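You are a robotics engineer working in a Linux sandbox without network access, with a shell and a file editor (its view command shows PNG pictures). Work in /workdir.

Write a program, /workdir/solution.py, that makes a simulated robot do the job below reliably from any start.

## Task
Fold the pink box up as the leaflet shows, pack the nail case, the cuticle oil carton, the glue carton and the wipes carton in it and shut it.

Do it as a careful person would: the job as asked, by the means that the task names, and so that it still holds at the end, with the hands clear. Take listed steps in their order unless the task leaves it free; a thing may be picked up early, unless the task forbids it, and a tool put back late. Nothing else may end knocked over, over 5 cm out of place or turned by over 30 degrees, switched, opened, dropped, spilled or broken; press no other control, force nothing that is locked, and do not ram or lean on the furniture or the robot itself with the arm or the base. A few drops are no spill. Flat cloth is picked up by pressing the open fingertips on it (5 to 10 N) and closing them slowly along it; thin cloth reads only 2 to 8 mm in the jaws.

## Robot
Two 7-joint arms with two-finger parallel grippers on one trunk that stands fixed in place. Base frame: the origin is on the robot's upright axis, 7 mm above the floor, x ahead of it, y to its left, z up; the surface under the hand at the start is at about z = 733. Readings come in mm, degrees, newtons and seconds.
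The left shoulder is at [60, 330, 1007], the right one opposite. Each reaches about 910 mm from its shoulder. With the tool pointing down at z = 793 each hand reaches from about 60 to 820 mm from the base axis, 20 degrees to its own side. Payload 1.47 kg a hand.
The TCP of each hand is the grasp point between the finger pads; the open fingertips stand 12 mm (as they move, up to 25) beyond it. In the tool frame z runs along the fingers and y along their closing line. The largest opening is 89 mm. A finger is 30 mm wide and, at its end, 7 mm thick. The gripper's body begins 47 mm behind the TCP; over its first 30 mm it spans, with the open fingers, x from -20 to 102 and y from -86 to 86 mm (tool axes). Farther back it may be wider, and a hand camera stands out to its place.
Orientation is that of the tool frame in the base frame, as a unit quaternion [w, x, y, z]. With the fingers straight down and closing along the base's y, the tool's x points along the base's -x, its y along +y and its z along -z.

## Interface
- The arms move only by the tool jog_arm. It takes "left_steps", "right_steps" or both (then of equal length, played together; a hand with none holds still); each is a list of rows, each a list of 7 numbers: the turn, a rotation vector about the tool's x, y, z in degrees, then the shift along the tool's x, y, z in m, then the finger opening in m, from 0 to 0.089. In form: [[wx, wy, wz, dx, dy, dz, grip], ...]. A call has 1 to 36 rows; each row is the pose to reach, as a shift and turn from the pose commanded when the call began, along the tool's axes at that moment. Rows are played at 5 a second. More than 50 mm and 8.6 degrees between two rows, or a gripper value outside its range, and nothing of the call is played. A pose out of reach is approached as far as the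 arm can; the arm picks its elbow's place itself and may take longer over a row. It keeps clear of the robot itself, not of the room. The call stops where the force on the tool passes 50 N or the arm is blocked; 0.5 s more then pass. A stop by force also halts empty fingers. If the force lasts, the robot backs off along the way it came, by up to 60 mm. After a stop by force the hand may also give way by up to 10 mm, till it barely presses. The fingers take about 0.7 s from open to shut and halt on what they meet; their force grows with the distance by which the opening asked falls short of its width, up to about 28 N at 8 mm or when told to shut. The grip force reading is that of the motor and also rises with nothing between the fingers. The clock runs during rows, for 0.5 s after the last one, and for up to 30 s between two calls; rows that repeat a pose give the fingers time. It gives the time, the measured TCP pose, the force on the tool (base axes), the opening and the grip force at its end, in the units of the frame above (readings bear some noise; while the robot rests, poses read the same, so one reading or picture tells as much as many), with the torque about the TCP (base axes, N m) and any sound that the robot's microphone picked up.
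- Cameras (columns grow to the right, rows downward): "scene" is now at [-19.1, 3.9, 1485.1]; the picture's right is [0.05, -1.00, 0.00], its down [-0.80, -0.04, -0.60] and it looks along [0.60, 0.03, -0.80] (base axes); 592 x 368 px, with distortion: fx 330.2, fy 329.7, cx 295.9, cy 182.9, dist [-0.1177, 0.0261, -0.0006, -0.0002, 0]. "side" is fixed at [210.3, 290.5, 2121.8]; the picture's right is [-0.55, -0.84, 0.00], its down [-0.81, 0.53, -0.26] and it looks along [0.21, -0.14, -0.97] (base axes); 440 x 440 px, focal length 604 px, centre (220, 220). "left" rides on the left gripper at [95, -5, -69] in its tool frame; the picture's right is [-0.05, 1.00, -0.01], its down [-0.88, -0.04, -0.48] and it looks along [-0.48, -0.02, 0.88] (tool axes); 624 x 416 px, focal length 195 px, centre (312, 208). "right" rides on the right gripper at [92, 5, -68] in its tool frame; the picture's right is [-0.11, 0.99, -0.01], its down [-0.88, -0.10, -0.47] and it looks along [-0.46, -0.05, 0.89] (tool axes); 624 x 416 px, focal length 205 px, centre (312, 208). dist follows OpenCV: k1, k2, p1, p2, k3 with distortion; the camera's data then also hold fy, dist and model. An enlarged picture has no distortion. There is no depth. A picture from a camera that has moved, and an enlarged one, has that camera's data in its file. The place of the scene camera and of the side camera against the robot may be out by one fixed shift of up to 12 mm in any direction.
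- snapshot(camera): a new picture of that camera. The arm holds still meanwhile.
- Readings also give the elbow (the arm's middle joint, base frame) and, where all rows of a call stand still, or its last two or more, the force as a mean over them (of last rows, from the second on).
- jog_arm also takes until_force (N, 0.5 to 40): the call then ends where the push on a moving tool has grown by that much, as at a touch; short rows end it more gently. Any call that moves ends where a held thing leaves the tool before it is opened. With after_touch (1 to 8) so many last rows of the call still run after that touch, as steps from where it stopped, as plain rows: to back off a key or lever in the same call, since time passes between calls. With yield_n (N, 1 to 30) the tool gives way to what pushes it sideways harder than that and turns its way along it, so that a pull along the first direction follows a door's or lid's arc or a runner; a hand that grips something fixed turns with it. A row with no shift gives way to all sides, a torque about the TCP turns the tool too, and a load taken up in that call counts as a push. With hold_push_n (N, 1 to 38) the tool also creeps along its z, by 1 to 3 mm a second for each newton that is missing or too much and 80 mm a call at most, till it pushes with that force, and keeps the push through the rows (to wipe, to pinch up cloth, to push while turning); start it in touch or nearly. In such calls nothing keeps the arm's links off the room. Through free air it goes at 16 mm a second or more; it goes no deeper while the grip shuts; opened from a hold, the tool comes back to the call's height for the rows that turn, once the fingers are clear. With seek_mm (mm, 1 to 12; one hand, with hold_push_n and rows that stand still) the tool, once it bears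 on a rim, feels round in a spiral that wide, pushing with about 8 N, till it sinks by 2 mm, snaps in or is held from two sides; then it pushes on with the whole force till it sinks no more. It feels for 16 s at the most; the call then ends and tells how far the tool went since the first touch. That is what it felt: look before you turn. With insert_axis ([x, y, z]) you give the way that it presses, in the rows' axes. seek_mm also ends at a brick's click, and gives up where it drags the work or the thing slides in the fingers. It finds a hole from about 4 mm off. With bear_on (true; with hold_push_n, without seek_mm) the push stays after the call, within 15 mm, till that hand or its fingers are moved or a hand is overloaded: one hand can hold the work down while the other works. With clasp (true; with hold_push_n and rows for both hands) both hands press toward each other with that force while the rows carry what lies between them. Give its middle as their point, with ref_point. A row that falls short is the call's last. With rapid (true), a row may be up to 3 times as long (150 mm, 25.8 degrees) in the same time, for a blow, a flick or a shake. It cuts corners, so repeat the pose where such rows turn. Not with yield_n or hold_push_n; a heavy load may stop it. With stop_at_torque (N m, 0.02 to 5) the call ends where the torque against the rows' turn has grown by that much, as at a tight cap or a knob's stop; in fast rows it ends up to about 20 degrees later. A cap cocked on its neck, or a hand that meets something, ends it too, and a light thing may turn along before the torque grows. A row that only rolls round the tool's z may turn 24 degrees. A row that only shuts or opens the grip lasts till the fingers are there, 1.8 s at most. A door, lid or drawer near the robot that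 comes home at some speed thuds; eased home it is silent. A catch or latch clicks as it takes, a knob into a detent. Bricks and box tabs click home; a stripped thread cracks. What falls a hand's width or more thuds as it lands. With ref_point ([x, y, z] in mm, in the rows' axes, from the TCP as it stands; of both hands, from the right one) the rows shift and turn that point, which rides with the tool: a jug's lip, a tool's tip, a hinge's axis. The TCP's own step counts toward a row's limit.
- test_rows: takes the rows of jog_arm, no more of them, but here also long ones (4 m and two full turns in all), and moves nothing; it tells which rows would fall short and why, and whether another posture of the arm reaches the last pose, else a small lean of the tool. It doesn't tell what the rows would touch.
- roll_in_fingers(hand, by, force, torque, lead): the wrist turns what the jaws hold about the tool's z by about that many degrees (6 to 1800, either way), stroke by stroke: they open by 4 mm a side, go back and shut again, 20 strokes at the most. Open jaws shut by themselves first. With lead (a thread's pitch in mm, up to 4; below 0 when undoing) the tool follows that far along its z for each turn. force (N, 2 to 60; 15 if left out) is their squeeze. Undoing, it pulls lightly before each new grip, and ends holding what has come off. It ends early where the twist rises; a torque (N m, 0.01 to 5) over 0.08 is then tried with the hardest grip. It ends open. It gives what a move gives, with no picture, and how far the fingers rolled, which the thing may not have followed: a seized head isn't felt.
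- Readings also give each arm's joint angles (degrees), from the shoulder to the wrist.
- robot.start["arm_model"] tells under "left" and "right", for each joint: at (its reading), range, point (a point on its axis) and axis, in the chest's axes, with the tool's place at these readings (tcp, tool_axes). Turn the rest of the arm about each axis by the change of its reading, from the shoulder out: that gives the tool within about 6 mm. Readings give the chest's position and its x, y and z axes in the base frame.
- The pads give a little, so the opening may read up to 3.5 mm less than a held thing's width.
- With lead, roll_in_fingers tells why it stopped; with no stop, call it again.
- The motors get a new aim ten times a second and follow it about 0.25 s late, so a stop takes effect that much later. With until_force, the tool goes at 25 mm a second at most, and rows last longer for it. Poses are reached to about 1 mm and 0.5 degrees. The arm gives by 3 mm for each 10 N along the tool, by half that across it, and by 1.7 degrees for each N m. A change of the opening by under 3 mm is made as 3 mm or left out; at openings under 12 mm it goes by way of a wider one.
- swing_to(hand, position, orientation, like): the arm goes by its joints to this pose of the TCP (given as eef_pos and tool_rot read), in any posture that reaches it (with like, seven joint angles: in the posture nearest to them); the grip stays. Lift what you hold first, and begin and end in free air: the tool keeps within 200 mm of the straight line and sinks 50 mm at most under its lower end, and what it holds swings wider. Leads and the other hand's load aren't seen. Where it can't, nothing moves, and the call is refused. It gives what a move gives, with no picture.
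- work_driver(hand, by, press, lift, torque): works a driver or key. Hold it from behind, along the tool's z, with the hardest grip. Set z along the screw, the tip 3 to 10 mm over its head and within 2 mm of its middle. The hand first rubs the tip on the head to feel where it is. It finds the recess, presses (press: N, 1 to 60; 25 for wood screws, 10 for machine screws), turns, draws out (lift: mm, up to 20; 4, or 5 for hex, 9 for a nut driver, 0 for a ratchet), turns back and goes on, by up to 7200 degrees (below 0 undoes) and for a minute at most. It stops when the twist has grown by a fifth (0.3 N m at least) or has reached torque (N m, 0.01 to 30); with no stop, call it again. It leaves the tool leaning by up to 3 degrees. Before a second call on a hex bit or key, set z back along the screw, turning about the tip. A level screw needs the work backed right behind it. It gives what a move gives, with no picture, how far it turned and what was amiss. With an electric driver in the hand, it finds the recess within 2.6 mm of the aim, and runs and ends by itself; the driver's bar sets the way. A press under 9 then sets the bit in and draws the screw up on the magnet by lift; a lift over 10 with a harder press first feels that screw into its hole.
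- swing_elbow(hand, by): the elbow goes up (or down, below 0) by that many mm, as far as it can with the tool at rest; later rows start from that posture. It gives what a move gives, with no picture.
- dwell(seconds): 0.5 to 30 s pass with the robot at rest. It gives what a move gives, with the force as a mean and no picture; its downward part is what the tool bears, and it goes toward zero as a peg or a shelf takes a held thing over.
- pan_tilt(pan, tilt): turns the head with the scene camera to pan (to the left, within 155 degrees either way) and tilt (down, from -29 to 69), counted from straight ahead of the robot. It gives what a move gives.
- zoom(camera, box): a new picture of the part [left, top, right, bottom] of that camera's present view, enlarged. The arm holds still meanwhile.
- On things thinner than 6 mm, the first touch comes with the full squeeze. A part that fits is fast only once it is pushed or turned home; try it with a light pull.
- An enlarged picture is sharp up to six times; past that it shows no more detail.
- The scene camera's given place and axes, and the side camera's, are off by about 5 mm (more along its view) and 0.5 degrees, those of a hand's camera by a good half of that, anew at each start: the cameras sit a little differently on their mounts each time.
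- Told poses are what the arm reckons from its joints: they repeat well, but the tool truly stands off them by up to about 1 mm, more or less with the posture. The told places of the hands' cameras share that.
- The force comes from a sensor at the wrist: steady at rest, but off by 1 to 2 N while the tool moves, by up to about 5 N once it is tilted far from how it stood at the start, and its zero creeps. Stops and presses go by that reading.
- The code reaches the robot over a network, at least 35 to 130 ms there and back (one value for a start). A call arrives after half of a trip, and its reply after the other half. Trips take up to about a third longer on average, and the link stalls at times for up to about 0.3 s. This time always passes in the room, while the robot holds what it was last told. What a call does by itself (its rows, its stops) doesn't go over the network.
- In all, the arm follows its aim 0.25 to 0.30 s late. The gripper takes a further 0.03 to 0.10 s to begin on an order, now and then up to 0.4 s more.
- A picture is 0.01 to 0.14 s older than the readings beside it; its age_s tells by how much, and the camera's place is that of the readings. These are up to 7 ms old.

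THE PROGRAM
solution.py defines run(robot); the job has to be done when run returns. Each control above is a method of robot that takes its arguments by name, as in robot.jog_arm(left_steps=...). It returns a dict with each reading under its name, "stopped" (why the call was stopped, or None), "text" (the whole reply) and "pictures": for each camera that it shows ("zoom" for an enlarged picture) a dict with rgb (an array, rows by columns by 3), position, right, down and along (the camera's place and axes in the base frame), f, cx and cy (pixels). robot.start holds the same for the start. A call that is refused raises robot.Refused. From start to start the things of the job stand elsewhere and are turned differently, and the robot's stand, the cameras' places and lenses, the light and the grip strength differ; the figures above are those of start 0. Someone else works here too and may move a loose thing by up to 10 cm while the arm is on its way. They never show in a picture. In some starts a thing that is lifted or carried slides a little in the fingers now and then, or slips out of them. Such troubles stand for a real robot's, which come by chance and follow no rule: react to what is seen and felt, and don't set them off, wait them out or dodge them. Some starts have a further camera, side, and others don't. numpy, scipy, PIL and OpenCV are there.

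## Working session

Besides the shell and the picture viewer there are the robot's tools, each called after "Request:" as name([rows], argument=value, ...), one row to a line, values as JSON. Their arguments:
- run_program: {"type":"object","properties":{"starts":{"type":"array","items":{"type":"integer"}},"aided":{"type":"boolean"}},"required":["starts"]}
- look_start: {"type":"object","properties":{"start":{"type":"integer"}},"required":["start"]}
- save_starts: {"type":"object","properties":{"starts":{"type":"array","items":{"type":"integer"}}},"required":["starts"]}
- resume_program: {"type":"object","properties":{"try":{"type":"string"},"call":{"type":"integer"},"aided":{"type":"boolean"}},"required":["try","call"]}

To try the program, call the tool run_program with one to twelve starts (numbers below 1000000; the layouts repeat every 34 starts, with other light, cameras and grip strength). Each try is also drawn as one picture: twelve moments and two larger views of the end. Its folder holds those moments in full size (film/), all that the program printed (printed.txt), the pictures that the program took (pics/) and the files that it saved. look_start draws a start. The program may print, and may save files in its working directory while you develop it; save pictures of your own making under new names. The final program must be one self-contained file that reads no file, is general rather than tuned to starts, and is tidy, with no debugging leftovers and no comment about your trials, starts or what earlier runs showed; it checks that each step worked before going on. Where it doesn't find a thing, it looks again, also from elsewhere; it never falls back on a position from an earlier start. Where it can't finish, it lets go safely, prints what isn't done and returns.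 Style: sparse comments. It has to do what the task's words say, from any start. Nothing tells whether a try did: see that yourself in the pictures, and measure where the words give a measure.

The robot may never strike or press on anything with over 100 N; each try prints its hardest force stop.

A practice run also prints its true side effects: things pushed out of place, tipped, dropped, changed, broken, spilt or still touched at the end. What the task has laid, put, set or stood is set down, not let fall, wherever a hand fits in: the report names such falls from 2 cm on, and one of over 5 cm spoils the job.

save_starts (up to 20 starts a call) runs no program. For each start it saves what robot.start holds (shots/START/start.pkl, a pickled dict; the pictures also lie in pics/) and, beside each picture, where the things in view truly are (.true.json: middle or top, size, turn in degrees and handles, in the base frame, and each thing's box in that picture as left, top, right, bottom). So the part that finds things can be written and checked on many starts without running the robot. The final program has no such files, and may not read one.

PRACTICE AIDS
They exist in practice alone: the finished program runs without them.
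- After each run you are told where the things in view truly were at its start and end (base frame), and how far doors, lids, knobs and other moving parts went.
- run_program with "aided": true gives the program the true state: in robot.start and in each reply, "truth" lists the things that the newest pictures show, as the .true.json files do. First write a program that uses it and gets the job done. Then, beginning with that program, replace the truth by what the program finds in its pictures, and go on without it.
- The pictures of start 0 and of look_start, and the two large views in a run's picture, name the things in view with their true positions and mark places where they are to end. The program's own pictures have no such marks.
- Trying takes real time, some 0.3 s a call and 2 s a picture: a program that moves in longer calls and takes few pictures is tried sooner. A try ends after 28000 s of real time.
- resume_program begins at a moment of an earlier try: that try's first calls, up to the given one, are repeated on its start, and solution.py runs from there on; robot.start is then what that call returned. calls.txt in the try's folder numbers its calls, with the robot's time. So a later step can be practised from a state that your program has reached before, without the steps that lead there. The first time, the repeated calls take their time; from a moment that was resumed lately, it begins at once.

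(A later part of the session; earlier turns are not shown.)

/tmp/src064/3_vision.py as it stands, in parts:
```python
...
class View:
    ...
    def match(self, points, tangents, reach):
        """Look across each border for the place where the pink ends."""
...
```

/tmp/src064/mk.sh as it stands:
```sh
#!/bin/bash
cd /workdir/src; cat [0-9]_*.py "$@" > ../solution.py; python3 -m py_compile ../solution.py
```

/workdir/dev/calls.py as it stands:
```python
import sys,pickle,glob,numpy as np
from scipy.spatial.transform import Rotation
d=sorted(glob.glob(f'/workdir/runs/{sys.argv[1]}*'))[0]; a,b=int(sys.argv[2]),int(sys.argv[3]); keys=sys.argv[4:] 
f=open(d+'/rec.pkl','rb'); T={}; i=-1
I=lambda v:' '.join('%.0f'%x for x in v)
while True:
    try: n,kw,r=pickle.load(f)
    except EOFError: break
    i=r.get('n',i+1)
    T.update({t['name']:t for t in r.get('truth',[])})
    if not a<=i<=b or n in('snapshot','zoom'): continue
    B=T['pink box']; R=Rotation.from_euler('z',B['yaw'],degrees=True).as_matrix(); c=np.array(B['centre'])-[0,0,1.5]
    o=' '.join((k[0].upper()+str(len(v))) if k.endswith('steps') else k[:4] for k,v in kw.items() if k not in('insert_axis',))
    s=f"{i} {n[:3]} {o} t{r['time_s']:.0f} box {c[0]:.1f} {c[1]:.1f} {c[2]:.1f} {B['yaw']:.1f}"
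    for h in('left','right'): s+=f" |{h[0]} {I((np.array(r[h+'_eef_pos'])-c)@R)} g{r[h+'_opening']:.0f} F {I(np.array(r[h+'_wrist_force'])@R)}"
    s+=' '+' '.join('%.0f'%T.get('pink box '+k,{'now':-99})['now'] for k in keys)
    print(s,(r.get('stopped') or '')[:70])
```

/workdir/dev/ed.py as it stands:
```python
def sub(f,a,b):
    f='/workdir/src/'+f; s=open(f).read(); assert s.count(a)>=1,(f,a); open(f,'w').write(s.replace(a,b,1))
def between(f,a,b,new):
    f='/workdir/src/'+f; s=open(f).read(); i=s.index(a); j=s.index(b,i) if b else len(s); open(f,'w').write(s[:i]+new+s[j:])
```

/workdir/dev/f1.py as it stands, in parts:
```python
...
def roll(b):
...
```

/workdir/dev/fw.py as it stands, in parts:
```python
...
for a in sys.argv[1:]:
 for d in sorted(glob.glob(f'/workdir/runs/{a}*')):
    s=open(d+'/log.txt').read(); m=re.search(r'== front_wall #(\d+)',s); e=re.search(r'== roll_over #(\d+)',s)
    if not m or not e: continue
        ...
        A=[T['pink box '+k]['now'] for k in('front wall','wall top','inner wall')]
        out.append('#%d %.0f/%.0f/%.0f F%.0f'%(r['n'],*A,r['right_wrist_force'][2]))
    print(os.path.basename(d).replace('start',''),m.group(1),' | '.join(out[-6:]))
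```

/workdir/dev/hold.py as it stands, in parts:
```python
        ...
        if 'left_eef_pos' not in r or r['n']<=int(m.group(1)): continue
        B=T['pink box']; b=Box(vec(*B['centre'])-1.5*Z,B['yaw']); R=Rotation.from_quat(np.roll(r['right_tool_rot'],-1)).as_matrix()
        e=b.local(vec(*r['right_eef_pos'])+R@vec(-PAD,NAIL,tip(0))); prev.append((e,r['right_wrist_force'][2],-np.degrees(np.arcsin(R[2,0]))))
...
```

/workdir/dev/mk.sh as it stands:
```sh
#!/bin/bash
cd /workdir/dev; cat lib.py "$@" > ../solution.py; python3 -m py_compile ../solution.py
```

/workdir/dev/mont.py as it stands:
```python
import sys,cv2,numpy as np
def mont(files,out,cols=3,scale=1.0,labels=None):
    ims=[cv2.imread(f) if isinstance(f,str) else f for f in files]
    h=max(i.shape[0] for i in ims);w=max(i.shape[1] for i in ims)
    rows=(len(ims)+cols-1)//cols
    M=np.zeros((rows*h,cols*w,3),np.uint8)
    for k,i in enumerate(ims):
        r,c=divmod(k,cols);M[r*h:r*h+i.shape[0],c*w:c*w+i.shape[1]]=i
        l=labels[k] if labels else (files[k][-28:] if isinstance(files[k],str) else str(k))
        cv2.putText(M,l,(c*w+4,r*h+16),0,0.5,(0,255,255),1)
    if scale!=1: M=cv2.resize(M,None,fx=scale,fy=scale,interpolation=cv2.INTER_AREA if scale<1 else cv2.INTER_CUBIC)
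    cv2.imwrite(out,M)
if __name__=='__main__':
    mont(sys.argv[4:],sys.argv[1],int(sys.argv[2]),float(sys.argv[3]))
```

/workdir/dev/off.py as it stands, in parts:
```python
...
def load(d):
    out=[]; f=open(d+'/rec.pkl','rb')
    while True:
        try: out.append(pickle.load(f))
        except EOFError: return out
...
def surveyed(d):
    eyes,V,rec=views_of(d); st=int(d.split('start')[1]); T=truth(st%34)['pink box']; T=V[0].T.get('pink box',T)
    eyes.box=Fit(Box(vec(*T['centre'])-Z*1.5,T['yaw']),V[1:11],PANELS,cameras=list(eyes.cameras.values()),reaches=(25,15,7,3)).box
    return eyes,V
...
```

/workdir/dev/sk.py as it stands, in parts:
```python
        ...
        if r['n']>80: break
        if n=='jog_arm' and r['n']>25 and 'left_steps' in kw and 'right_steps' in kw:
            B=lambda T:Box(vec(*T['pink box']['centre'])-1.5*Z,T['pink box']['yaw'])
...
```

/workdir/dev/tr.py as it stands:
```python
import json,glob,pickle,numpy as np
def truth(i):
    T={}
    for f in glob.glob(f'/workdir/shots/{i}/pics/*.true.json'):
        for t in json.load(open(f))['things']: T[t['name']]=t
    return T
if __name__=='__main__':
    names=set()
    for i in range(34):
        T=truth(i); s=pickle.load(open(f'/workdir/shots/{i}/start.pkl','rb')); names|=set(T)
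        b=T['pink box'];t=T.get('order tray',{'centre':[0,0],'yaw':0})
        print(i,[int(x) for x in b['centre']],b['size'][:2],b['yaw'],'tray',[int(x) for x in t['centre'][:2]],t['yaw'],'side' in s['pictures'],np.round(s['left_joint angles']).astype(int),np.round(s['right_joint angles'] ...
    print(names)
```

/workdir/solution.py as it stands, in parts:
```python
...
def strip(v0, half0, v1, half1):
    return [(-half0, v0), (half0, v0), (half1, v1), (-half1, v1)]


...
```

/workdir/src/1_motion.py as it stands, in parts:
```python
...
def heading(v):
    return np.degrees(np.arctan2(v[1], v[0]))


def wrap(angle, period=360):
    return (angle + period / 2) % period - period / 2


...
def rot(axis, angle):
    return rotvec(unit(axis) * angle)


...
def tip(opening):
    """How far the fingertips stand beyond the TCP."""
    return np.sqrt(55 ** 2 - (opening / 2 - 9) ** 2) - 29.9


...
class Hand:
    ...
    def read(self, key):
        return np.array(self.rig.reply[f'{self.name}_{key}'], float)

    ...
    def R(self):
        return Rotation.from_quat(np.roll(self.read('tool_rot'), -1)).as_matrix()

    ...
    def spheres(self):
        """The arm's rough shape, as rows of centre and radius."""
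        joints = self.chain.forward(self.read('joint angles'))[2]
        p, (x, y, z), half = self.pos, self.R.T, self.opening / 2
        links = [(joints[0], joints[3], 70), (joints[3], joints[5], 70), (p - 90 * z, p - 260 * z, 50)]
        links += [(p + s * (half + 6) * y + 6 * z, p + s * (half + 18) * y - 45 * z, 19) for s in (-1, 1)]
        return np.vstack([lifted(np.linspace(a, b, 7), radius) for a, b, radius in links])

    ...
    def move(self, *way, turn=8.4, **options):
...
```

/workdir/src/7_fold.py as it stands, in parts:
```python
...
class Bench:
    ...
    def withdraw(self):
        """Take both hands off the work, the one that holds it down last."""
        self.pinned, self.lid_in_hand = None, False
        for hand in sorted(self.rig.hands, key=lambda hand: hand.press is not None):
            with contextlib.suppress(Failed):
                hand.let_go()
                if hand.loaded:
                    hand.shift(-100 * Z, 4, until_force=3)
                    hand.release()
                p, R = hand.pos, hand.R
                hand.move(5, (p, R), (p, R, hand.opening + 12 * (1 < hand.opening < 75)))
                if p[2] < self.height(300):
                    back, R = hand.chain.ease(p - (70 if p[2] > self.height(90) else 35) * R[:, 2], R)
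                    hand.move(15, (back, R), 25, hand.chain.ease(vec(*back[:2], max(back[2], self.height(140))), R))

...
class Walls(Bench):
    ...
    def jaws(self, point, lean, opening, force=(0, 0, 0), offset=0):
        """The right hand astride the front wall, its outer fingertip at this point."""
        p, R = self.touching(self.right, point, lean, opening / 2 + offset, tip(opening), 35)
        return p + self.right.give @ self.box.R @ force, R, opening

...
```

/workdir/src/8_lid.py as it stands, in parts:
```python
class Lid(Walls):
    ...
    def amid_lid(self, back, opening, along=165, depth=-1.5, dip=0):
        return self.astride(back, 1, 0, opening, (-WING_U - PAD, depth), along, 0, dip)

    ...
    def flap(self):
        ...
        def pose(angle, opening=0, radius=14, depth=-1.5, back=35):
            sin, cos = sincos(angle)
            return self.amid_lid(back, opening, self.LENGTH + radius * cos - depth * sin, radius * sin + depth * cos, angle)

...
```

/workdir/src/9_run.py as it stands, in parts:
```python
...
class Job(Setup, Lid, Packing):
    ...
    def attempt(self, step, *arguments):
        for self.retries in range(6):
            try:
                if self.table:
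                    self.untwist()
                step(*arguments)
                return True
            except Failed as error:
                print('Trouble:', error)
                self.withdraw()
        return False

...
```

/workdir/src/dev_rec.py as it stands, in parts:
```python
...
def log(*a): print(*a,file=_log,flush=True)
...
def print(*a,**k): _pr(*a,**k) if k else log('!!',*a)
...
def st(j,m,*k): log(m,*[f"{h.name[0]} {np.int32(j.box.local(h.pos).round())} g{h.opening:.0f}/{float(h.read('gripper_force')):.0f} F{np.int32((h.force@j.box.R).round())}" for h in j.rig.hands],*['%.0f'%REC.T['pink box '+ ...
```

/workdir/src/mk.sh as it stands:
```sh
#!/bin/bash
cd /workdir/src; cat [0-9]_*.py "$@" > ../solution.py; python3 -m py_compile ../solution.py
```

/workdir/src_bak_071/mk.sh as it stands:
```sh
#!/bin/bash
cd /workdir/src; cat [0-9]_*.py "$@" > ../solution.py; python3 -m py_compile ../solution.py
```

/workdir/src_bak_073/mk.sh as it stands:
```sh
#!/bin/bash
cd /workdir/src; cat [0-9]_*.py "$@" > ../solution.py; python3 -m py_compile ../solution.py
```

```bash
cd /workdir && cat src/3_vision.py src/4_eyes.py src/5_table.py src/6_items.py
```

```text
# ---------------------------------------------------------------- pictures

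PINK = 0.11


class Camera:
    """What is learnt about one camera: its error on the mount and the table's colour in it."""

    def __init__(self, name):
        self.name, self.error, self.white = name, np.zeros(6), None
        self.doubt = vec(*[0.6] * 3, *[9] * 3) if name == 'scene' else vec(*[0.35] * 3, 3, 3, 5)


class View:
    def __init__(self, camera, picture, arms):
        self.camera, self.data, self.arms = camera, picture, arms
        self.rgb = np.asarray(picture['rgb'], np.float32)
        self.size = vec(*self.rgb.shape[1::-1])
        self.axes = Rotation.from_matrix(np.column_stack([picture[k] for k in ('right', 'down', 'along')])).as_matrix()

    @property
    def eye(self):
        return self.data['position'] + self.axes @ self.camera.error[3:]

    def project(self, points):
        rays = (points - self.eye) @ (self.axes @ rotvec(self.camera.error[:3]))
        x, y = np.moveaxis(rays[..., :2] / np.maximum(rays[..., 2:], 1), -1, 0)
        if 'dist' in self.data:
            k1, k2, p1, p2, k3 = self.data['dist']
            r2 = np.minimum(x * x + y * y, 4)
            k = 1 + r2 * (k1 + r2 * (k2 + r2 * k3))
            x, y = x * k + 2 * p1 * x * y + p2 * (r2 + 2 * x * x), y * k + p1 * (r2 + 2 * y * y) + 2 * p2 * x * y
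        f = self.data['f']
        return np.stack([f * x + self.data['cx'], self.data.get('fy', f) * y + self.data['cy']], -1) - 0.5

    def shows(self, pixels, margin=1):
        return ((pixels >= margin) & (pixels <= self.size - 1 - margin)).all(-1)

    def hidden(self, points):
        rays, centres = points - self.eye, self.arms[:, :3] - self.eye
        ahead = unit(rays) @ centres.T
        return ((norm(centres) ** 2 - ahead ** 2 < self.arms[:, 3] ** 2)
                & (ahead > 0) & (ahead < norm(rays)[..., None])).any(-1)

    def sample(self, image, pixels):
        pixels = np.clip(pixels, -1, 5000).astype(np.float32)
        return cv2.remap(image, pixels[..., 0], pixels[..., 1], cv2.INTER_LINEAR, borderMode=cv2.BORDER_REPLICATE)

    def balance(self, table):
        """Scale the colours so that the table, the commonest colour at these points, is white."""
        smooth = cv2.GaussianBlur(self.rgb, (0, 0), 0.8) + 1
        if self.camera.white is None:
            pixels = self.project(table)
            colours = self.sample(cv2.blur(smooth, (3, 3)), pixels)[self.shows(pixels)]
            colours = colours[colours.min(1) > 40]
            chroma = np.log(colours[:, ::2] / colours[:, 1:2])
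            near = norm(chroma[::25, None] - chroma) < 0.03
            self.camera.white = np.median(colours[near[near.sum(1).argmax()]], 0)
        self.colour = smooth / self.camera.white
        r, g, b = np.moveaxis(self.colour, -1, 0)
        self.blush = np.minimum(r - g + 0.45 * (b - g), 2 * (r - g) - (b - g))
        self.pinkness = self.blush / (g + 0.15)
        return self

    def match(self, points, tangents, reach):
        """Look across each border for the place where the pink ends."""
        pixels = self.project(points)
        along = unit(self.project(points + tangents) - pixels + 1e-9)
        out = along[:, ::-1] * (-1, 1)
        scale = self.data['f'] / np.maximum((points - self.eye) @ self.axes[:, 2], 20)
        span = np.maximum(reach * scale, 2.5)[:, None]
        half = int(min(span.max(), 40)) + 4
        offsets = np.arange(-half, half + 1)
        lines = pixels[:, None] + out[:, None] * offsets[:, None]
        blush, pinkness = (sum(self.sample(image, lines + along[:, None] * k) for k in (-1.5, 0, 1.5)) / 3
                           for image in (self.blush, self.pinkness))
        fall = np.roll(blush, 1, 1) - np.roll(blush, -1, 1)
        before, after = np.roll(fall, 1, 1), np.roll(fall, -1, 1)
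        inside = np.roll(blush, 3, 1)
        steps = ((fall >= before) & (fall > after) & (abs(offsets) <= np.minimum(span, half - 4))
                 & (np.roll(pinkness, 3, 1) > PINK) & (fall > 0.2 * inside) & self.shows(lines, 3))
        score = np.where(steps, fall / (abs(inside) + 0.05) * np.exp(-(offsets / span) ** 2), 0)
        best = np.arange(len(points)), score.argmax(1)
        fine = 0.5 * (before - after)[best] / np.minimum((before + after - 2 * fall)[best], -1e-9)
        return steps[best], lines[best] + out * fine[:, None], out, scale


class Fit:
    """Bring the model's borders onto those in the views.

    The box slides and turns on the table and the hinges in `loose` turn; with `cameras`
    these move on their mounts too, and the table's height gives by `height_doubt`.
    """

    def __init__(self, box, views, names, loose=(), cameras=(), height_doubt=0.01, reaches=(7, 3, 2)):
        self.start, self.loose, self.cameras = box, list(loose), cameras
        doubt = np.concatenate([vec(30, 30, height_doubt, 10, *[8] * len(loose))] + [c.doubt for c in cameras])
        x = np.concatenate([np.zeros(4 + len(loose))] + [c.error / c.doubt for c in cameras])
        for reach in reaches:
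            self.apply(x * doubt)
            self.sets = [s for s in (self.collect(view, names, reach) for view in views) if s]
            for _ in range(3 if self.sets else 0):
                miss = self.misses(x * doubt)
                slope = np.array([self.misses((x + 1e-3 * e) * doubt) - miss for e in np.eye(len(x))]) / 1e-3
                weight = 0.2 / (1 + (miss / (0.7 * reach)) ** 2) ** 2
                x = x - np.linalg.solve((slope * weight) @ slope.T + np.eye(len(x)), slope @ (weight * miss) + x)
        self.apply(x * doubt)

    def apply(self, x):
        angles = {name: self.start.angles[name] + change for name, change in zip(self.loose, x[4:])}
        self.box = Box(self.start.origin + x[:3], self.start.yaw + x[3], {**self.start.angles, **angles})
        for camera, error in zip(self.cameras, x[4 + len(self.loose):].reshape(-1, 6)):
            camera.error = error

    def collect(self, view, names, reach):
        number, marks, tangents = self.box.borders(view.eye, names)
        frames = self.box.frames()
        points = self.box.place(number, marks, frames)
        shown = view.shows(view.project(points), 4) & ~view.hidden(points)
        if not shown.any():
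            return None
        number, marks, tangents, points = number[shown], marks[shown], tangents[shown], points[shown]
        found, pixels, out, scale = view.match(points, self.box.place(number, marks + tangents, frames) - points, reach)
        out = out / np.hypot(0.5, 0.45 * scale)[:, None]
        return view, number, number[found], marks[found], pixels[found], out[found]

    def misses(self, x=None):
        if x is not None:
            self.apply(x)
        frames = self.box.frames()
        return np.concatenate([((view.project(self.box.place(number, marks, frames)) - pixels) * out).sum(1)
                               for view, _, number, marks, pixels, out in self.sets])

    def support(self, names=PANELS):
        """The share of these panels' borders that lie where the model has them."""
        if not self.sets:
            return 0.0
        wanted = [list(PANELS).index(name) for name in names]
        sought, found = (np.isin(np.concatenate([s[k] for s in self.sets]), wanted) for k in (1, 2))
        return (found & (abs(self.misses()) < 2.5)).sum() / (sought.sum() + 5)


def search_box(view, box, yaws):
    """Slide the box's silhouette over the whole table; give the best place and how well it fits."""
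    cell, height = 5, box.origin[2] + CARD
    xs, ys = np.arange(-100, 1250, cell), np.arange(-900, 1250, cell)
    pixels = view.project(lifted(grid(xs, ys), height))
    seen = np.clip(view.sample(view.pinkness, pixels) / PINK - 1, -0.5, 0.5) * 2 * view.shows(pixels)
    best = (-1, box)
    for yaw in yaws:
        shape = np.zeros((161, 161), np.uint8)
        for corners in Box(box.origin, yaw, box.angles).corners():
            rays = corners - view.eye
            shadow = view.eye + rays * (height - view.eye[2]) / rays[:, 2:] - box.origin
            cv2.fillConvexPoly(shape, np.int32((shadow[:, 1::-1] / cell + 80) * 16), 1, shift=4)
        ring = cv2.dilate(shape, np.ones((9, 9), np.uint8)) - shape
        pattern = np.float32(shape) - ring
        scores = cv2.filter2D(np.float32(seen), -1, pattern / abs(pattern).sum(), borderType=cv2.BORDER_CONSTANT)
        i, j = np.unravel_index(scores.argmax(), scores.shape)
        if scores[i, j] > best[0]:
            best = scores[i, j], Box(vec(xs[i], ys[j], box.origin[2]), yaw, box.angles)
    return best


class Eyes:
    """Takes the pictures and keeps track of the box."""

    def __init__(self, rig):
        self.rig = rig
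        self.cameras = {name: Camera(name) for name in ('scene', 'left', 'right')}
        self.box = Box(vec(500, 150, 738), 0)
        self.scene, self.settled = None, set()

    def view(self, name, picture):
        table = lifted(grid(np.arange(380, 800, 12), np.arange(-350, 700, 12)), self.box.origin[2])
        arms = np.vstack([hand.spheres() for hand in self.rig.hands])
        return View(self.cameras[name], picture, arms).balance(table)

    def snapshot(self, name):
        return self.view(name, self.rig.ask('snapshot', camera=name)['pictures'][name])

    def zoom(self, view, points):
        pixels = view.project(np.vstack(points))
        middle = (pixels.min(0) + pixels.max(0)) / 2
        half = view.size / 2 * np.clip(((np.ptp(pixels, axis=0) + 12) / view.size).max(), 1 / 6, 1)
        middle = np.clip(middle, half, view.size - half)
        name, corners = view.camera.name, np.r_[middle - half, middle + half].round().astype(int).tolist()
        return self.view(name, self.rig.ask('zoom', camera=name, box=corners)['pictures']['zoom'])

    def face(self, point):
        ray = point - self.rig.robot.start['pictures']['scene']['position']
        self.rig.call('pan_tilt', pan=float(heading(ray)), tilt=float(min(68, -heading((norm(ray[:2]), ray[2])))))
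        self.scene = self.snapshot('scene')

    def find_blank(self):
        for y in (150, 500, -250):
            self.face(vec(550, y, self.box.origin[2]))
            score, box = search_box(self.scene, self.box, range(-180, 180, 4))
            if score > 0.65:
                self.box = box
                return
        raise Failed('the flat box is nowhere in sight')

    def calibrate(self, views, height_doubt, reaches):
        """Use the flat blank, seen from several sides, to find how each camera sits on its mount."""
        fit = Fit(self.box, views, PANELS, [], list(self.cameras.values()), height_doubt, reaches)
        if fit.support() < 0.65:
            for camera in self.cameras.values():
                camera.error = np.zeros(6)
            raise Failed('the views of the flat box do not agree')
        self.box = fit.box

    def look(self, *guesses):
        """Measure the box. Each guess is a set of hinge angles; the first is the likeliest."""
        box, guesses = self.box, guesses or [{}]
        views = [self.zoom(self.scene, box.corners() + box.folded(guesses[0]).corners()),
                 self.snapshot('left'), self.snapshot('right')]
        fit = self.best_fit(box, guesses, views, (7, 3, 2))
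        for again in (False, True):
            if fit.support() < 0.48:
                self.scene = self.snapshot('scene')
                shape = fit.box if again else box.folded(guesses[0])
                found = search_box(self.scene, shape, box.yaw + np.arange(-60, 61, 4))[1]
                views[0] = self.zoom(self.scene, box.corners() + found.corners())
                places = [Box(b.origin, b.yaw, box.angles) for b in (found, fit.box)]
                fit = max(fit, *(self.best_fit(b, guesses, views, (14, 7, 3, 2)) for b in places), key=Fit.support)
        if norm(fit.box.origin - box.origin) > 4:
            place = Box(fit.box.origin, fit.box.yaw, box.angles)
            fit = max(fit, self.best_fit(place, guesses, views, (7, 3, 2)), key=Fit.support)
        if fit.support() < 0.25:
            raise Failed('the box is not as expected in the pictures')
        self.box = fit.box
        return fit

    def settle(self, angles):
        self.box = self.box.folded(angles)
        self.settled |= set(angles)

    def best_fit(self, box, guesses, views, reaches):
        judged, fits = [name for guess in guesses for name in guess] or ['base'], []
        for name, panel in PANELS.items():
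            judged += [name] * (panel.parent in judged)
        for guess in map(box.folded, guesses):
            loose = [name for name, angle in guess.angles.items() if angle and name not in self.settled]
            fits.append(Fit(guess, views, PANELS, loose, reaches=reaches))
            if fits[-1].support(judged) > 0.75:
                break
        return max(fits, key=lambda fit: fit.support(judged) + 0.05 * (fit is fits[0]))

# ---------------------------------------------------------------- room to work

class Table:
    """The table's front edge and the free room on it, as seen round the flat blank."""

    CELL, CORNER = 2.5, vec(100, -600)

    def __init__(self, views, box):
        cells = self.CORNER + self.CELL * grid(range(400), range(680))
        points = lifted(cells, box.origin[2])
        rough, count = np.zeros((2, *cells.shape[:2]))
        for view in views:
            pixels = view.project(points)
            hidden = ndimage.binary_dilation(view.hidden(points[::8, ::8])).repeat(8, 0).repeat(8, 1)
            colour = view.sample(view.rgb / view.camera.white, pixels) + 0.02
            grey, smooth = cv2.GaussianBlur(colour.mean(2), (0, 0), 0.6), cv2.blur(colour, (5, 5))
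            contrast = 1 - ndimage.minimum_filter(grey, 5) / ndimage.maximum_filter(grey, 5)
            tint = norm(np.log(smooth[..., ::2] / smooth[..., 1:2]))
            seen = view.shows(pixels, 3) & ~hidden
            rough += seen * np.minimum(np.maximum(contrast, 1.6 * tint), 0.25)
            count += seen
        blank = np.zeros(rough.shape, np.uint8)
        for corners in box.corners():
            cv2.fillConvexPoly(blank, np.int32((corners[:, :2] - self.CORNER) / self.CELL)[:, ::-1], 1)
        known = (count > 0) & (ndimage.distance_transform_edt(1 - blank) > 4.5)
        plain = rough < 0.145 * count
        near = known & (norm(points - box.origin) < 550)
        self.find_edge(cells[near][::5], plain[near][::5], box.origin[:2])
        labels, _ = ndimage.label(known & ~plain & (self.inside(cells) > 15))
        things = ndimage.binary_erosion((labels > 0) & (np.bincount(labels.ravel())[labels] > 110))
        self.room = self.CELL * (ndimage.distance_transform_edt(~things) - ndimage.distance_transform_edt(things))

    def find_edge(self, cells, plain, origin):
        best = -np.inf
        for angle in np.arange(-55, 55, 0.5):
            normal = vec(*sincos(angle)[::-1])
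            strips = np.clip(((cells - origin) @ normal + 450) // 5, 0, 105).astype(int)
            share = (np.bincount(strips, plain, 106) + 5) / (np.bincount(strips, None, 106) + 10)
            step = np.correlate(share, np.r_[[-1] * 6, -3, -3, 3, 3, [1] * 6])
            if step.max() > best:
                best, self.normal, self.edge = step.max(), normal, origin @ normal + 5 * step.argmax() - 413

    def inside(self, points):
        return points[..., :2] @ self.normal - self.edge

    def clearance(self, points):
        i, j = np.moveaxis((points[..., :2] - self.CORNER) / self.CELL + 0.5, -1, 0).astype(int)
        room = self.room[i.clip(0, len(self.room) - 1), j.clip(0, self.room.shape[1] - 1)]
        return np.minimum(room, norm(points[..., :2]) - 110)


class Planner:
    """Chooses where the blank is best folded, and how to slide it there."""

    YAWS = np.arange(-180, 180, 5)
    MIDDLES = grid(range(330, 800, 10), range(-50, 650, 10))
    MIDDLE_V = 80

    def __init__(self, rig, table, box):
        self.rig, self.table, self.height = rig, table, box.origin[2]
        half = [(0, -196), (79, -196), (123, -148), (135, -128), (135, 124), (122, 290), (66, 352), (0, 352)]
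        half = np.vstack([np.linspace(a, b, int(norm(vec(*a) - b) / 22) + 2) for a, b in zip(half, half[1:])])
        self.rim = np.vstack([half, half * (-1, 1), half[::3] * (0, 1)])
        toll, cost = map(np.array, zip(*(self.judge(self.MIDDLES, yaw) for yaw in self.YAWS)))
        middle = box.at(0, self.MIDDLE_V, 0)[:2]
        start = (abs(wrap(self.YAWS - box.yaw)).argmin(),
                 *np.unravel_index(norm(self.MIDDLES - middle).argmin(), cost.shape[1:]))
        effort = np.full(cost.shape, np.inf, np.float32)
        effort[start] = 0
        for _ in range(80):
            beside = np.pad(np.pad(effort, [(1, 1), (0, 0), (0, 0)], 'wrap'), [(0, 0), (1, 1), (1, 1)], 'edge')
            for axis, by in itertools.product(range(3), (-1, 1)):
                effort = np.minimum(effort, np.roll(beside, by, axis)[1:-1, 1:-1, 1:-1] + toll)
        cell = np.unravel_index((cost + 0.15 * effort).argmin(), cost.shape)
        self.gain = self.judge(middle, box.yaw)[1] - 1.25 * cost[cell]
        self.path = []
        while cell != start:
            self.path.insert(0, self.pose(self.YAWS[cell[0]], self.MIDDLES[cell[1:]]))
            around = [tuple(np.add(cell, step) % cost.shape) for step in itertools.product((-1, 0, 1), repeat=3)]
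            cell = min((c for c in around if abs(np.subtract(c, cell)[1:]).max() < 2), key=effort.__getitem__)

    def judge(self, middles, yaw):
        """What it costs to pass through these places, and to work at them."""
        R, table, left, right = rot(Z, yaw), self.table, self.rig.left.chain, self.rig.right.chain

        def at(*points, z=0):
            return lifted(middles, self.height)[..., None, :] + lifted(vec(*points) - (0, self.MIDDLE_V), z) @ R.T

        def over(excess, scale):
            return (np.maximum(excess, 0).max(-1) / scale) ** 2

        toll = over(22 - table.clearance(at(*self.rim)), 3) + over(90 - table.inside(at((0, self.MIDDLE_V))), 5)
        down, leaning = frame(-Z, X), R @ frame(vec(0, -0.87, -1), X)
        cost = toll + over(18 - table.inside(at((-88, -93), (-88, 93), (-15, -190))), 2)
        hands = at((0, -215), (30, -215), (150, -160), (160, -120), (180, 35), (165, 140), (0, 400), (30, 400))
        cost += over(30 - table.clearance(hands), 5) + over(abs(vec(yaw - 5)) - 12, 8)
        cost += over(left.stretch(at((98, 35), (15, 314), z=20), down) + 25, 6)
        cost += over(left.stretch(at((108, -137), z=30), down) + 20, 12)
        cost += over(left.stretch(at((175, 160), z=180), down) + 15, 6)
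        cost += over(left.stretch(at((0, 295), z=150), leaning) + 20, 6)
        cost += over(right.stretch(at((0, -80), z=40), down) + 35, 30)
        cost += over(right.stretch(at((0, -55), z=80), R @ rot(Y, -30) @ down) + 15, 6)
        cost += over(right.stretch(at((8, 25), z=25), R @ rot(X, 36) @ rot(Y, -15) @ down) + 12, 5)
        cost += over(290 - norm((at((-175, 160), (-110, 0), (-110, -140)) - left.shoulder)[..., :2]), 30)
        for finger, overhang in (([(-146, 20), (-146, 50), (-130, 35)], 35), ([(0, 363), (30, 363), (15, 347)], 10)):
            depth = table.inside(at(*finger))
            cost += np.minimum(over(22 - depth, 2.5), overhang + over(depth + 22, 2.5))
        return np.float32(1 + toll), cost

    def pose(self, yaw, middle):
        return Box(vec(*middle, self.height) - rot(Z, yaw) @ Y * self.MIDDLE_V, yaw)



# ---------------------------------------------------------------- the items

class Item:
    """A thing to pack. What shows of it is a block of one colour; `rim` is the clear case round that."""

    BLOCK = np.array(list(itertools.product((-0.5, 0.5), (-0.5, 0.5), (0, 1))))
    COMPASS = np.array(sincos(np.arange(0, 360, 12)))
    CELL, CUTS = 1.25, (0.4, 0.6)

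    def __init__(self, name, tint, usual, slot, foot=3, rim=(2, 1.7), grain=65):
        self.name, self.tint, self.slot, self.rim, self.grain = name, tint, slot, rim, grain
        self.usual = vec(*usual, foot)
        self.centre = self.yaw = self.length = self.width = None
        self.packed = False

    def corners(self):
        return self.centre + self.BLOCK[::2] * (self.length, self.width, 0) @ rot(Z, self.yaw).T

    def distance(self, points):
        local = abs((points - self.centre) @ rot(Z, self.yaw))[..., :2]
        return (local - vec(self.length, self.width) / 2).max(-1)

    def outlines(self, view, around, span):
        """Patches of the item's colour and about its size, as they fall on the table's plane, for each cut."""
        steps = np.arange(-span, span, self.CELL)
        pixels = view.project(around + lifted(grid(steps, steps), 0))
        tint = self.tint(*np.moveaxis(np.log(view.sample(view.colour, pixels) + 0.05), -1, 0)) * view.shows(pixels)
        tint = ndimage.white_tophat(ndimage.grey_opening(tint.clip(0), 3), self.grain)
        for cut in self.CUTS:
            mask = np.uint8(tint > np.maximum(1, cut * ndimage.maximum_filter(tint, 75)))
            labels, _ = ndimage.label(cv2.dilate(mask, cv2.getStructuringElement(cv2.MORPH_ELLIPSE, (11, 11))))
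            for number, window in enumerate(ndimage.find_objects(labels), 1):
                cells = np.argwhere((labels[window] == number) & mask[window]) + [w.start for w in window]
                hull = cv2.convexHull(np.float32(steps[cells] + around[:2]))[:, 0]
                width, length = sorted(cv2.minAreaRect(hull)[1]) / self.usual[1::-1]
                if 0.6 < length < 2 and 0.5 < width < 3.5 and len(cells) > 130:
                    yield cut, view.eye, hull

    def fit(self, sights, level):
        """The block (x, y, yaw, length, width, height, foot) that casts these outlines."""
        def misses(x):
            block = vec(*x[:2], level + x[6]) + self.BLOCK * x[3:6] @ rot(Z, x[2]).T
            gaps = []
            for eye, hull in sights:
                cast = eye + (block - eye) * (level - eye[2]) / (block - eye)[:, 2:]
                gaps += list((hull @ self.COMPASS).max(0) - (cast[:, :2] @ self.COMPASS).max(0) + 0.3)
            gaps = np.array(gaps)
            hidden = np.sqrt(1 + np.where(gaps < 0, -gaps, 0.1 * gaps))
            return np.r_[0.5 * gaps / hidden, (x[3:] - self.usual) / (6, 4, 0.1 + self.usual[2] / 8, 2)]

        eye, hull = min(sights, key=lambda s: norm(s[0][:2] - s[1].mean(0)) / (s[0][2] - level))
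        middle, _, yaw = cv2.minAreaRect(hull)
        fits = [optimize.least_squares(misses, np.r_[middle, yaw + turn, self.usual], max_nfev=30) for turn in (0, 90)]
        best = min(fits, key=lambda fit: fit.cost)
        return best.cost / len(sights), best.x

    def locate(self, views, around, span, needed=1):
        """Find the item near a point of the table, in at least so many of the views."""
        outlines = [outline for view in views for outline in self.outlines(view, around, span)]
        options = []
        for cut, _, seed in outlines:
            sights = [(eye, hull) for other, eye, hull in outlines
                      if other == cut and cv2.intersectConvexConvex(seed, hull)[0] > 250]
            if len(sights) >= needed:
                cost, x = self.fit(sights, around[2])
                options.append((cost + norm(x[:2] - around[:2]) / 20 - 5 * len(sights) + 30 * cut, cost, *x))
        options = [option for option in options if option[1] < 25]
        if options:
            x = vec(*min(options)[2:])
            self.centre, self.yaw = vec(*x[:2], around[2]), x[2]
            self.length, self.width = x[3:5] + self.rim
        return bool(options)


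def things_to_pack():
    """Each with its colour, its usual size and its place (u, v, yaw) in the box."""
    return [Item('nail case', lambda r, g, b: (r - np.maximum(g, b) - abs(g - b)) / 0.14,
                 (62, 35, 0), (-35, 32, 90), foot=10, rim=(11.5, 11.5), grain=13),
            Item('cuticle oil carton', lambda r, g, b: (np.minimum(r, g) - b) / 0.2, (72, 26, 24), (-24, -41, 0)),
            Item('glue carton', lambda r, g, b: np.minimum(b - r, 2.5 * (b - g)) / 0.17, (66, 22, 20), (35, 45, 0)),
            Item('wipes carton', lambda r, g, b: (g - np.maximum(r, b)) / 0.07, (60, 32, 18), (37, -2, 0))]
```

```bash
cd /workdir && python3 dev/calls.py 075_start93 173 184 'front wall' 'wall top' 'inner wall' | cut -c1-170; python3 dev/calls.py 075_start79 175 183 'front wall' 'wall top' 'inner wall' | cut -c1-170; cat > /tmp/a.py <<'E'
exec(open('/workdir/dev/off.py').read())
f=open('/workdir/runs/075_start93/rec.pkl','rb')
while True:
    try: n,kw,r=pickle.load(f)
    except Exception: break
    if r['n']>180: break
    if 'right_steps' in kw and r['n']>=173: print(r['n'],np.round(np.array(kw['right_steps'])[-1]*[1,1,1,1000,1000,1000,1000],1),len(kw['right_steps']),r['right_eef_pos'],r['stopped'],[l for l in r['text'].splitlines() if not re.match('left_|right_|time|chest|head|right joints',l)])
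E
python3 /tmp/a.py
```

```text
173 jog R4 t286 box 532.0 321.0 731.5 -1.0 |l -0 53 26 g0 F -2 1 25 |r -4 -89 39 g9 F 1 1 6 90 71 109 
174 jog R3 t288 box 532.0 321.0 731.5 -1.0 |l -0 53 26 g0 F -2 2 25 |r -4 -89 39 g9 F 2 -4 4 90 72 109 
175 jog R8 t290 box 532.0 321.0 731.5 -1.0 |l -0 53 26 g0 F -1 2 24 |r -5 -89 37 g10 F -1 -3 32 90 81 99 
176 jog R2 t292 box 532.0 321.0 731.5 -1.0 |l -0 53 26 g0 F -2 1 25 |r -5 -89 37 g29 F 0 0 -0 90 82 98 
177 jog R4 t294 box 532.0 321.0 731.5 -1.0 |l -0 53 26 g0 F -2 1 25 |r -11 -95 58 g29 F 0 -0 -0 90 82 98 
178 jog R2 t295 box 532.0 321.0 731.5 -1.0 |l -0 53 26 g0 F -2 1 25 |r -11 -95 58 g41 F 0 0 -0 90 82 98 
179 jog R5 t297 box 532.0 321.0 731.5 -1.0 |l -0 52 26 g0 F -2 1 25 |r -19 -96 140 g41 F 0 -0 -0 90 82 98 
180 jog L4 t298 box 532.0 321.0 731.5 -1.0 |l -0 51 36 g0 F -0 -1 1 |r -19 -95 140 g41 F 0 0 0 90 82 98 
181 jog L2 t299 box 532.0 321.0 731.5 -1.0 |l -0 51 36 g0 F -1 -1 1 |r -19 -95 140 g41 F 0 0 0 90 82 98 
182 jog L6 t301 box 532.0 321.0 731.5 -1.0 |l -1 66 139 g0 F -0 -1 1 |r -19 -95 140 g41 F 0 -0 -0 90 82 98 
183 jog L3 t302 box 532.0 321.0 731.5 -1.0 |l -1 71 110 g0 F 0 -0 0 |r -19 -95 140 g41 F -0 -0 -0 90 82 98 
184 jog R3 t303 box 532.0 321.0 731.5 -1.0 |l -1 71 109 g0 F -0 -0 0 |r 17 -190 110 g41 F 0 -2 0 90 82 98 
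175 jog R4 t293 box 545.0 161.0 745.5 10.0 |l -1 52 26 g0 F 1 0 24 |r 1 -88 36 g9 F 1 3 5 90 71 109 
176 jog R4 t294 box 545.0 161.0 745.5 10.0 |l -1 52 26 g0 F 1 0 24 |r 1 -88 36 g9 F 0 -4 5 90 72 108 
177 jog R7 t296 box 545.0 161.0 745.5 10.0 |l -1 52 26 g0 F 2 -0 23 |r 0 -88 33 g9 F -4 -2 32 90 81 99 
178 jog R2 t299 box 545.0 161.0 745.5 10.0 |l -1 52 26 g0 F 1 0 24 |r -0 -88 33 g30 F -0 0 -0 90 81 98 
179 jog R4 t300 box 545.0 161.0 745.5 10.0 |l -1 52 26 g0 F 0 0 24 |r -7 -94 61 g30 F 0 0 -0 90 81 98 
180 jog R2 t301 box 545.0 161.0 745.5 10.0 |l -1 52 26 g0 F 1 0 24 |r -7 -94 61 g42 F -0 1 -0 90 81 98 
181 jog R5 t303 box 545.0 161.0 745.5 10.0 |l -1 52 26 g0 F 0 0 24 |r -7 -94 140 g41 F -0 -0 -0 90 81 98 
182 jog L4 t304 box 544.0 161.0 745.5 10.0 |l -1 52 36 g0 F 1 -1 0 |r -5 -94 140 g42 F -0 1 -0 90 81 98 
183 jog L2 t305 box 544.0 161.0 745.5 10.0 |l -0 52 36 g0 F 1 -1 -0 |r -5 -94 140 g42 F -0 1 -0 90 81 98 
173 [ 0.  -2.   0.   1.5  7.4  1.9  0. ] 4 [526.0, 232.4, 770.2] None []
174 [ 0.   0.   0.  -1.3 -4.8 -2.8  0. ] 3 [526.0, 232.5, 770.2] None []
175 [  0.    0.    0.  -11.   10.1  28.4   0. ] 8 [525.7, 232.3, 768.1] None ['heard: click, click']
176 [ 0.   0.   0.   0.   0.   0.  29.2] 2 [525.4, 232.2, 768.3] None []
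177 [  0.    0.    0.   12.4  -2.2 -51.8  29.2] 4 [519.2, 226.4, 789.2] None []
178 [ 0.   0.   0.   0.   0.   0.  41.2] 2 [519.1, 226.0, 789.3] None []
179 [  0.    0.    0.   11.6   0.  -81.9  41.2] 5 [511.0, 225.8, 871.0] None []
```

```bash
cd /workdir && cat > /tmp/e.py <<'E'
exec(open('/workdir/dev/ed.py').read())
between('7_fold.py',"            hand.move(5, jaws((0, -93, 4)","        if gap >= 11.5","""            hand.move(5, jaws((0, -93, 4), 0, 10, (0, -5, -28))[:1], ())
            hand.move(6, (hand.pos - Z,), ())
        hand.move((None, None, gap + 20), (), 15, (p + 55 * Z,))
""")
E
python3 /tmp/e.py; cat dev/it.py; python3 dev/it.py 075_start78 337 352 'glue carton' | cut -c1-200;  python3 dev/it.py 075_start76 325 335 'glue carton' | cut -c1-200; python3 dev/it.py 075_start90 296 308 'nail case' | cut -c1-200
```

```text
import sys,pickle,glob,numpy as np
d=sorted(glob.glob(f'/workdir/runs/{sys.argv[1]}*'))[0]; a,b=int(sys.argv[2]),int(sys.argv[3]); name=sys.argv[4]
f=open(d+'/rec.pkl','rb'); last=None
while True:
    try: n,kw,r=pickle.load(f)
    except EOFError: break
    i=r['n']
    if not a<=i<=b: continue
    t=[t for t in r.get('truth',[]) if t['name']==name]
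    s=str({k:t[0][k] for k in t[0] if k in('centre','yaw','size','tilt')}) if t else None
    if n in('snapshot','zoom'):
        if s and s!=last: print(i,n,s)
    else: print(i,n,'gf',r['left_gripper_force'],r['right_gripper_force'],'g',r['left_opening'],r['right_opening'],s if s!=last else '', [l for l in r['text'].split('\n') if 'heard' in l])
    last=s or last
337 zoom {'centre': [478.0, -79.0, 750.0], 'size': [66.0, 22.0, 20.0], 'yaw': -99.0, 'tilt': 0}
341 jog_arm gf 0.1 0.2 g 24.8 36.9  []
345 jog_arm gf 0.0 0.0 g 24.8 30.0  []
346 jog_arm gf 0.1 0.2 g 24.8 30.0  []
347 jog_arm gf 0.1 0.1 g 36.9 30.0  []
348 jog_arm gf 0.2 0.0 g 36.9 42.0  []
349 jog_arm gf 0.0 0.1 g 36.9 42.0  []
350 jog_arm gf 0.1 0.1 g 36.9 42.0  []
325 zoom {'centre': [557.0, -125.0, 754.0], 'size': [65.0, 22.0, 20.0], 'yaw': 57.0, 'tilt': 0}
329 jog_arm gf 0.1 0.1 g 24.8 37.2  []
333 jog_arm gf 0.1 0.0 g 24.8 30.5  []
334 jog_arm gf 0.0 0.1 g 24.8 30.5  []
335 jog_arm gf 0.0 0.0 g 36.8 30.5  []
296 snapshot {'centre': [617.0, -36.0, 751.0], 'size': [55.0, 80.0, 18.0], 'yaw': -26.0, 'tilt': 0}
300 jog_arm gf 0.1 0.0 g 24.8 69.6  []
304 jog_arm gf 0.1 0.0 g 24.8 61.6  []
305 jog_arm gf 0.1 0.1 g 24.8 61.6  []
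306 jog_arm gf 0.1 0.1 g 36.8 61.6  []
307 jog_arm gf 0.1 0.0 g 36.8 73.6  []
308 jog_arm gf 0.0 0.0 g 36.8 73.6  []
```

```bash
cd /workdir && cat > dev/pk.py <<'E'
# picks: hand pose against the true item at the end of each descent
exec(open('/workdir/dev/off.py').read())
N=['nail case','cuticle oil carton','glue carton','wipes carton']
for a in sys.argv[2:]:
 for d in sorted(glob.glob(f'/workdir/runs/{a}*')):
    s=open(d+'/log.txt').read(); st=[(int(n),k) for k,n in re.findall(r"== pack\['(.*?)'\] #(\d+)",s)]
    if not st: continue
    f=open(d+'/rec.pkl','rb'); T={}
    while True:
        try: n,kw,r=pickle.load(f)
        except Exception: break
        T0=dict(T); T.update({t['name']:t for t in r.get('truth',[])})
        if r['n']<st[0][0] or kw.get('until_force')!=4: continue
        name=[k for m,k in st if m<=r['n']][-1]; h='left' if 'left_steps' in kw else 'right'; t=T0[name]
        p=np.array(r[h+'_eef_pos']); R=Rotation.from_quat(np.roll(r[h+'_tool_rot'],-1)).as_matrix(); g=r[h+'_opening']; q=p+tip(g)*R[:,2]
        def dist(t,P):
            l=abs((P-t['centre'])@rot(Z,t['yaw']))[:,:2]; return (l-np.array(t['size'][:2])/2).max(1).min()
        pads=[q+np.linspace(-15,15,31)[:,None]*R[:,0]+s_*g/2*R[:,1] for s_ in(-1,1)]
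        own=[dist(t,P) for P in pads]; oth=[min(dist(T0[k],P+s_*7*R[:,1]) for k in N if k!=name) for P,s_ in zip(pads,(-1,1))]
        z=q[2]-15*abs(R[2,0])-(T['pink box']['centre'][2]-1.5)
        if r['stopped'] or sys.argv[1]=='a' or min(own)<1.5: print(os.path.basename(d).replace('start',''),r['n'],name[:4],h[0],'g%.0f w%.0f'%(g,min(t['size'][:2])),'own %.1f %.1f'%tuple(own),'other %.0f %.0f'%tuple(oth),'z%.0f pitch%.0f'%(z,np.degrees(np.arcsin(R[2,0]))),'dyaw%.1f'%wrap(heading(R[:,1])-t['yaw'],90),np.round(np.array(r[h+'_wrist_force'])@R) if r['stopped'] else '')
E
python3 dev/pk.py s 075 073 072 071
```

```text
075_76 334 glue r g30 w22 own 4.6 3.6 other 47 5 z14 pitch0 dyaw0.6 [-0. -0. -1.]
075_78 346 glue r g30 w22 own 1.8 5.8 other 6 44 z14 pitch-0 dyaw0.7 [ 0. -0. -1.]
075_78 370 glue r g32 w22 own 5.1 4.3 other 5 46 z13 pitch-0 dyaw0.4 [ 0. -0.  0.]
075_90 305 nail r g62 w55 own 1.5 5.1 other 4 79 z18 pitch6 dyaw-0.0 [-0. -1.  0.]
075_92 323 cuti r g34 w26 own 0.9 7.1 other 8 56 z7 pitch0 dyaw-0.8 
073_90 301 nail r g62 w55 own 2.3 4.1 other 3 78 z19 pitch6 dyaw0.2 [-0. -0. -1.]
072_66 304 cuti r g35 w26 own 1.2 7.2 other 5 53 z15 pitch0 dyaw0.3 [ 0. -0. -1.]
071_40 291 cuti r g35 w26 own 1.5 7.0 other 6 27 z14 pitch0 dyaw-0.2 [-0. -0.  0.]
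071_90 313 nail r g63 w55 own 3.1 4.5 other 2 78 z19 pitch6 dyaw-0.4 [-0. -0.  0.]
```

```bash
cd /workdir && src/mk.sh && awk 'length>120{print FILENAME": "FNR": "length}' src/[0-9]*.py; python3 - <<'E'
import ast,re,collections
s=open('/workdir/solution.py').read(); t=ast.parse(s)
names=collections.Counter(re.findall(r'[A-Za-z_]\w*',s))
for n in ast.walk(t):
    if isinstance(n,(ast.FunctionDef,ast.ClassDef)) and names[n.name]<2: print('unused def',n.name)
    if isinstance(n,ast.Name) and isinstance(n.ctx,ast.Store) and names[n.id]<2: print('unused var',n.id)
    if isinstance(n,ast.Attribute) and isinstance(n.ctx,ast.Store) and names[n.attr]<2: print('unused attr',n.attr)
for f in ast.walk(t):
    if isinstance(f,ast.FunctionDef):
        st={n.id for n in ast.walk(f) if isinstance(n,ast.Name) and isinstance(n.ctx,ast.Store)}|{a.arg for a in f.args.args}
        ld={n.id for n in ast.walk(f) if isinstance(n,ast.Name) and isinstance(n.ctx,ast.Load)}
        u=st-ld-{'_','self'}
        if u: print(f.name,u)
E
python3 -m pyflakes solution.py 2>&1 | head; wc solution.py; grep -n '#' solution.py
```

```text
src/8_lid.py: 143: 124
unused def run
spheres {'x'}
python3.13: No module named pyflakes
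 1738 10687 84597 solution.py
92:# ---------------------------------------------------------------- arms
369:# ---------------------------------------------------------------- the box
480:# ---------------------------------------------------------------- pictures
729:# ---------------------------------------------------------------- room to work
843:# ---------------------------------------------------------------- the items
925:# ---------------------------------------------------------------- folding
1141:        # The crease keeps only about six tenths of the fold, and needs a few seconds to set.
1538:# ---------------------------------------------------------------- packing
1699:# ---------------------------------------------------------------- the job
```

```bash
cd /workdir && cat > /tmp/e.py <<'E'
exec(open('/workdir/dev/ed.py').read())
sub('8_lid.py',"""            return self.amid_lid(back, opening, self.LENGTH + radius * cos - depth * sin, radius * sin + depth * cos, angle)""",
"""            along = self.LENGTH + radius * cos - depth * sin
            return self.amid_lid(back, opening, along, radius * sin + depth * cos, angle)""")
sub('1_motion.py',"p, (x, y, z), half =","p, (_, y, z), half =")
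sub('9_run.py',"except Failed as error:","except (Failed, ValueError, IndexError, cv2.error) as error:")
s=open('/workdir/src/5_table.py').read().rstrip('\n')+'\n'; open('/workdir/src/5_table.py','w').write(s)
E
python3 /tmp/e.py; src/mk.sh; python3 - <<'E'
import re
s=open('/workdir/solution.py').read()
for m in re.finditer(r'\n+(?=(class |def |# ---))',s):
    if len(m.group(0))!=3: print(len(m.group(0)),repr(s[m.start()-20:m.end()+25]))
E
tail -c 200 solution.py | cat -A | tail -5
```

```text
2 '--------------- arms\n\nclass Chain:\n    """Kinem'
2 '    self.play(poses)\n\n# -----------------------'
2 ' * (fit is fits[0]))\n\n# -----------------------'
2 '------- room to work\n\nclass Table:\n    """The t'
2 '---------- the items\n\nclass Item:\n    """A thin'
2 ', 18), (37, -2, 0))]\n\n# -----------------------'
2 '------------ folding\n\nclass Bench:\n    """What '
2 '------------ packing\n\nclass Packing(Walls):\n   '
2 '------------ the job\n\nclass Job(Setup, Lid, Pac'
$
$
def run(robot):$
    job = Job(robot)$
    job.do(job.steps())$
```

```bash
cd /workdir && python3 - <<'E'
import glob,re
for f in sorted(glob.glob('/workdir/src/[0-9]_*.py')):
    s=open(f).read().strip('\n')+'\n'
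    if not f.endswith('1_motion.py'): s='\n\n'+s
    open(f,'w').write(s)
E
src/mk.sh; cp solution.py final_076.py; md5sum solution.py
```

```text
2e5bfd459e2f93dbadc29dcbd29b2fd8  solution.py
```

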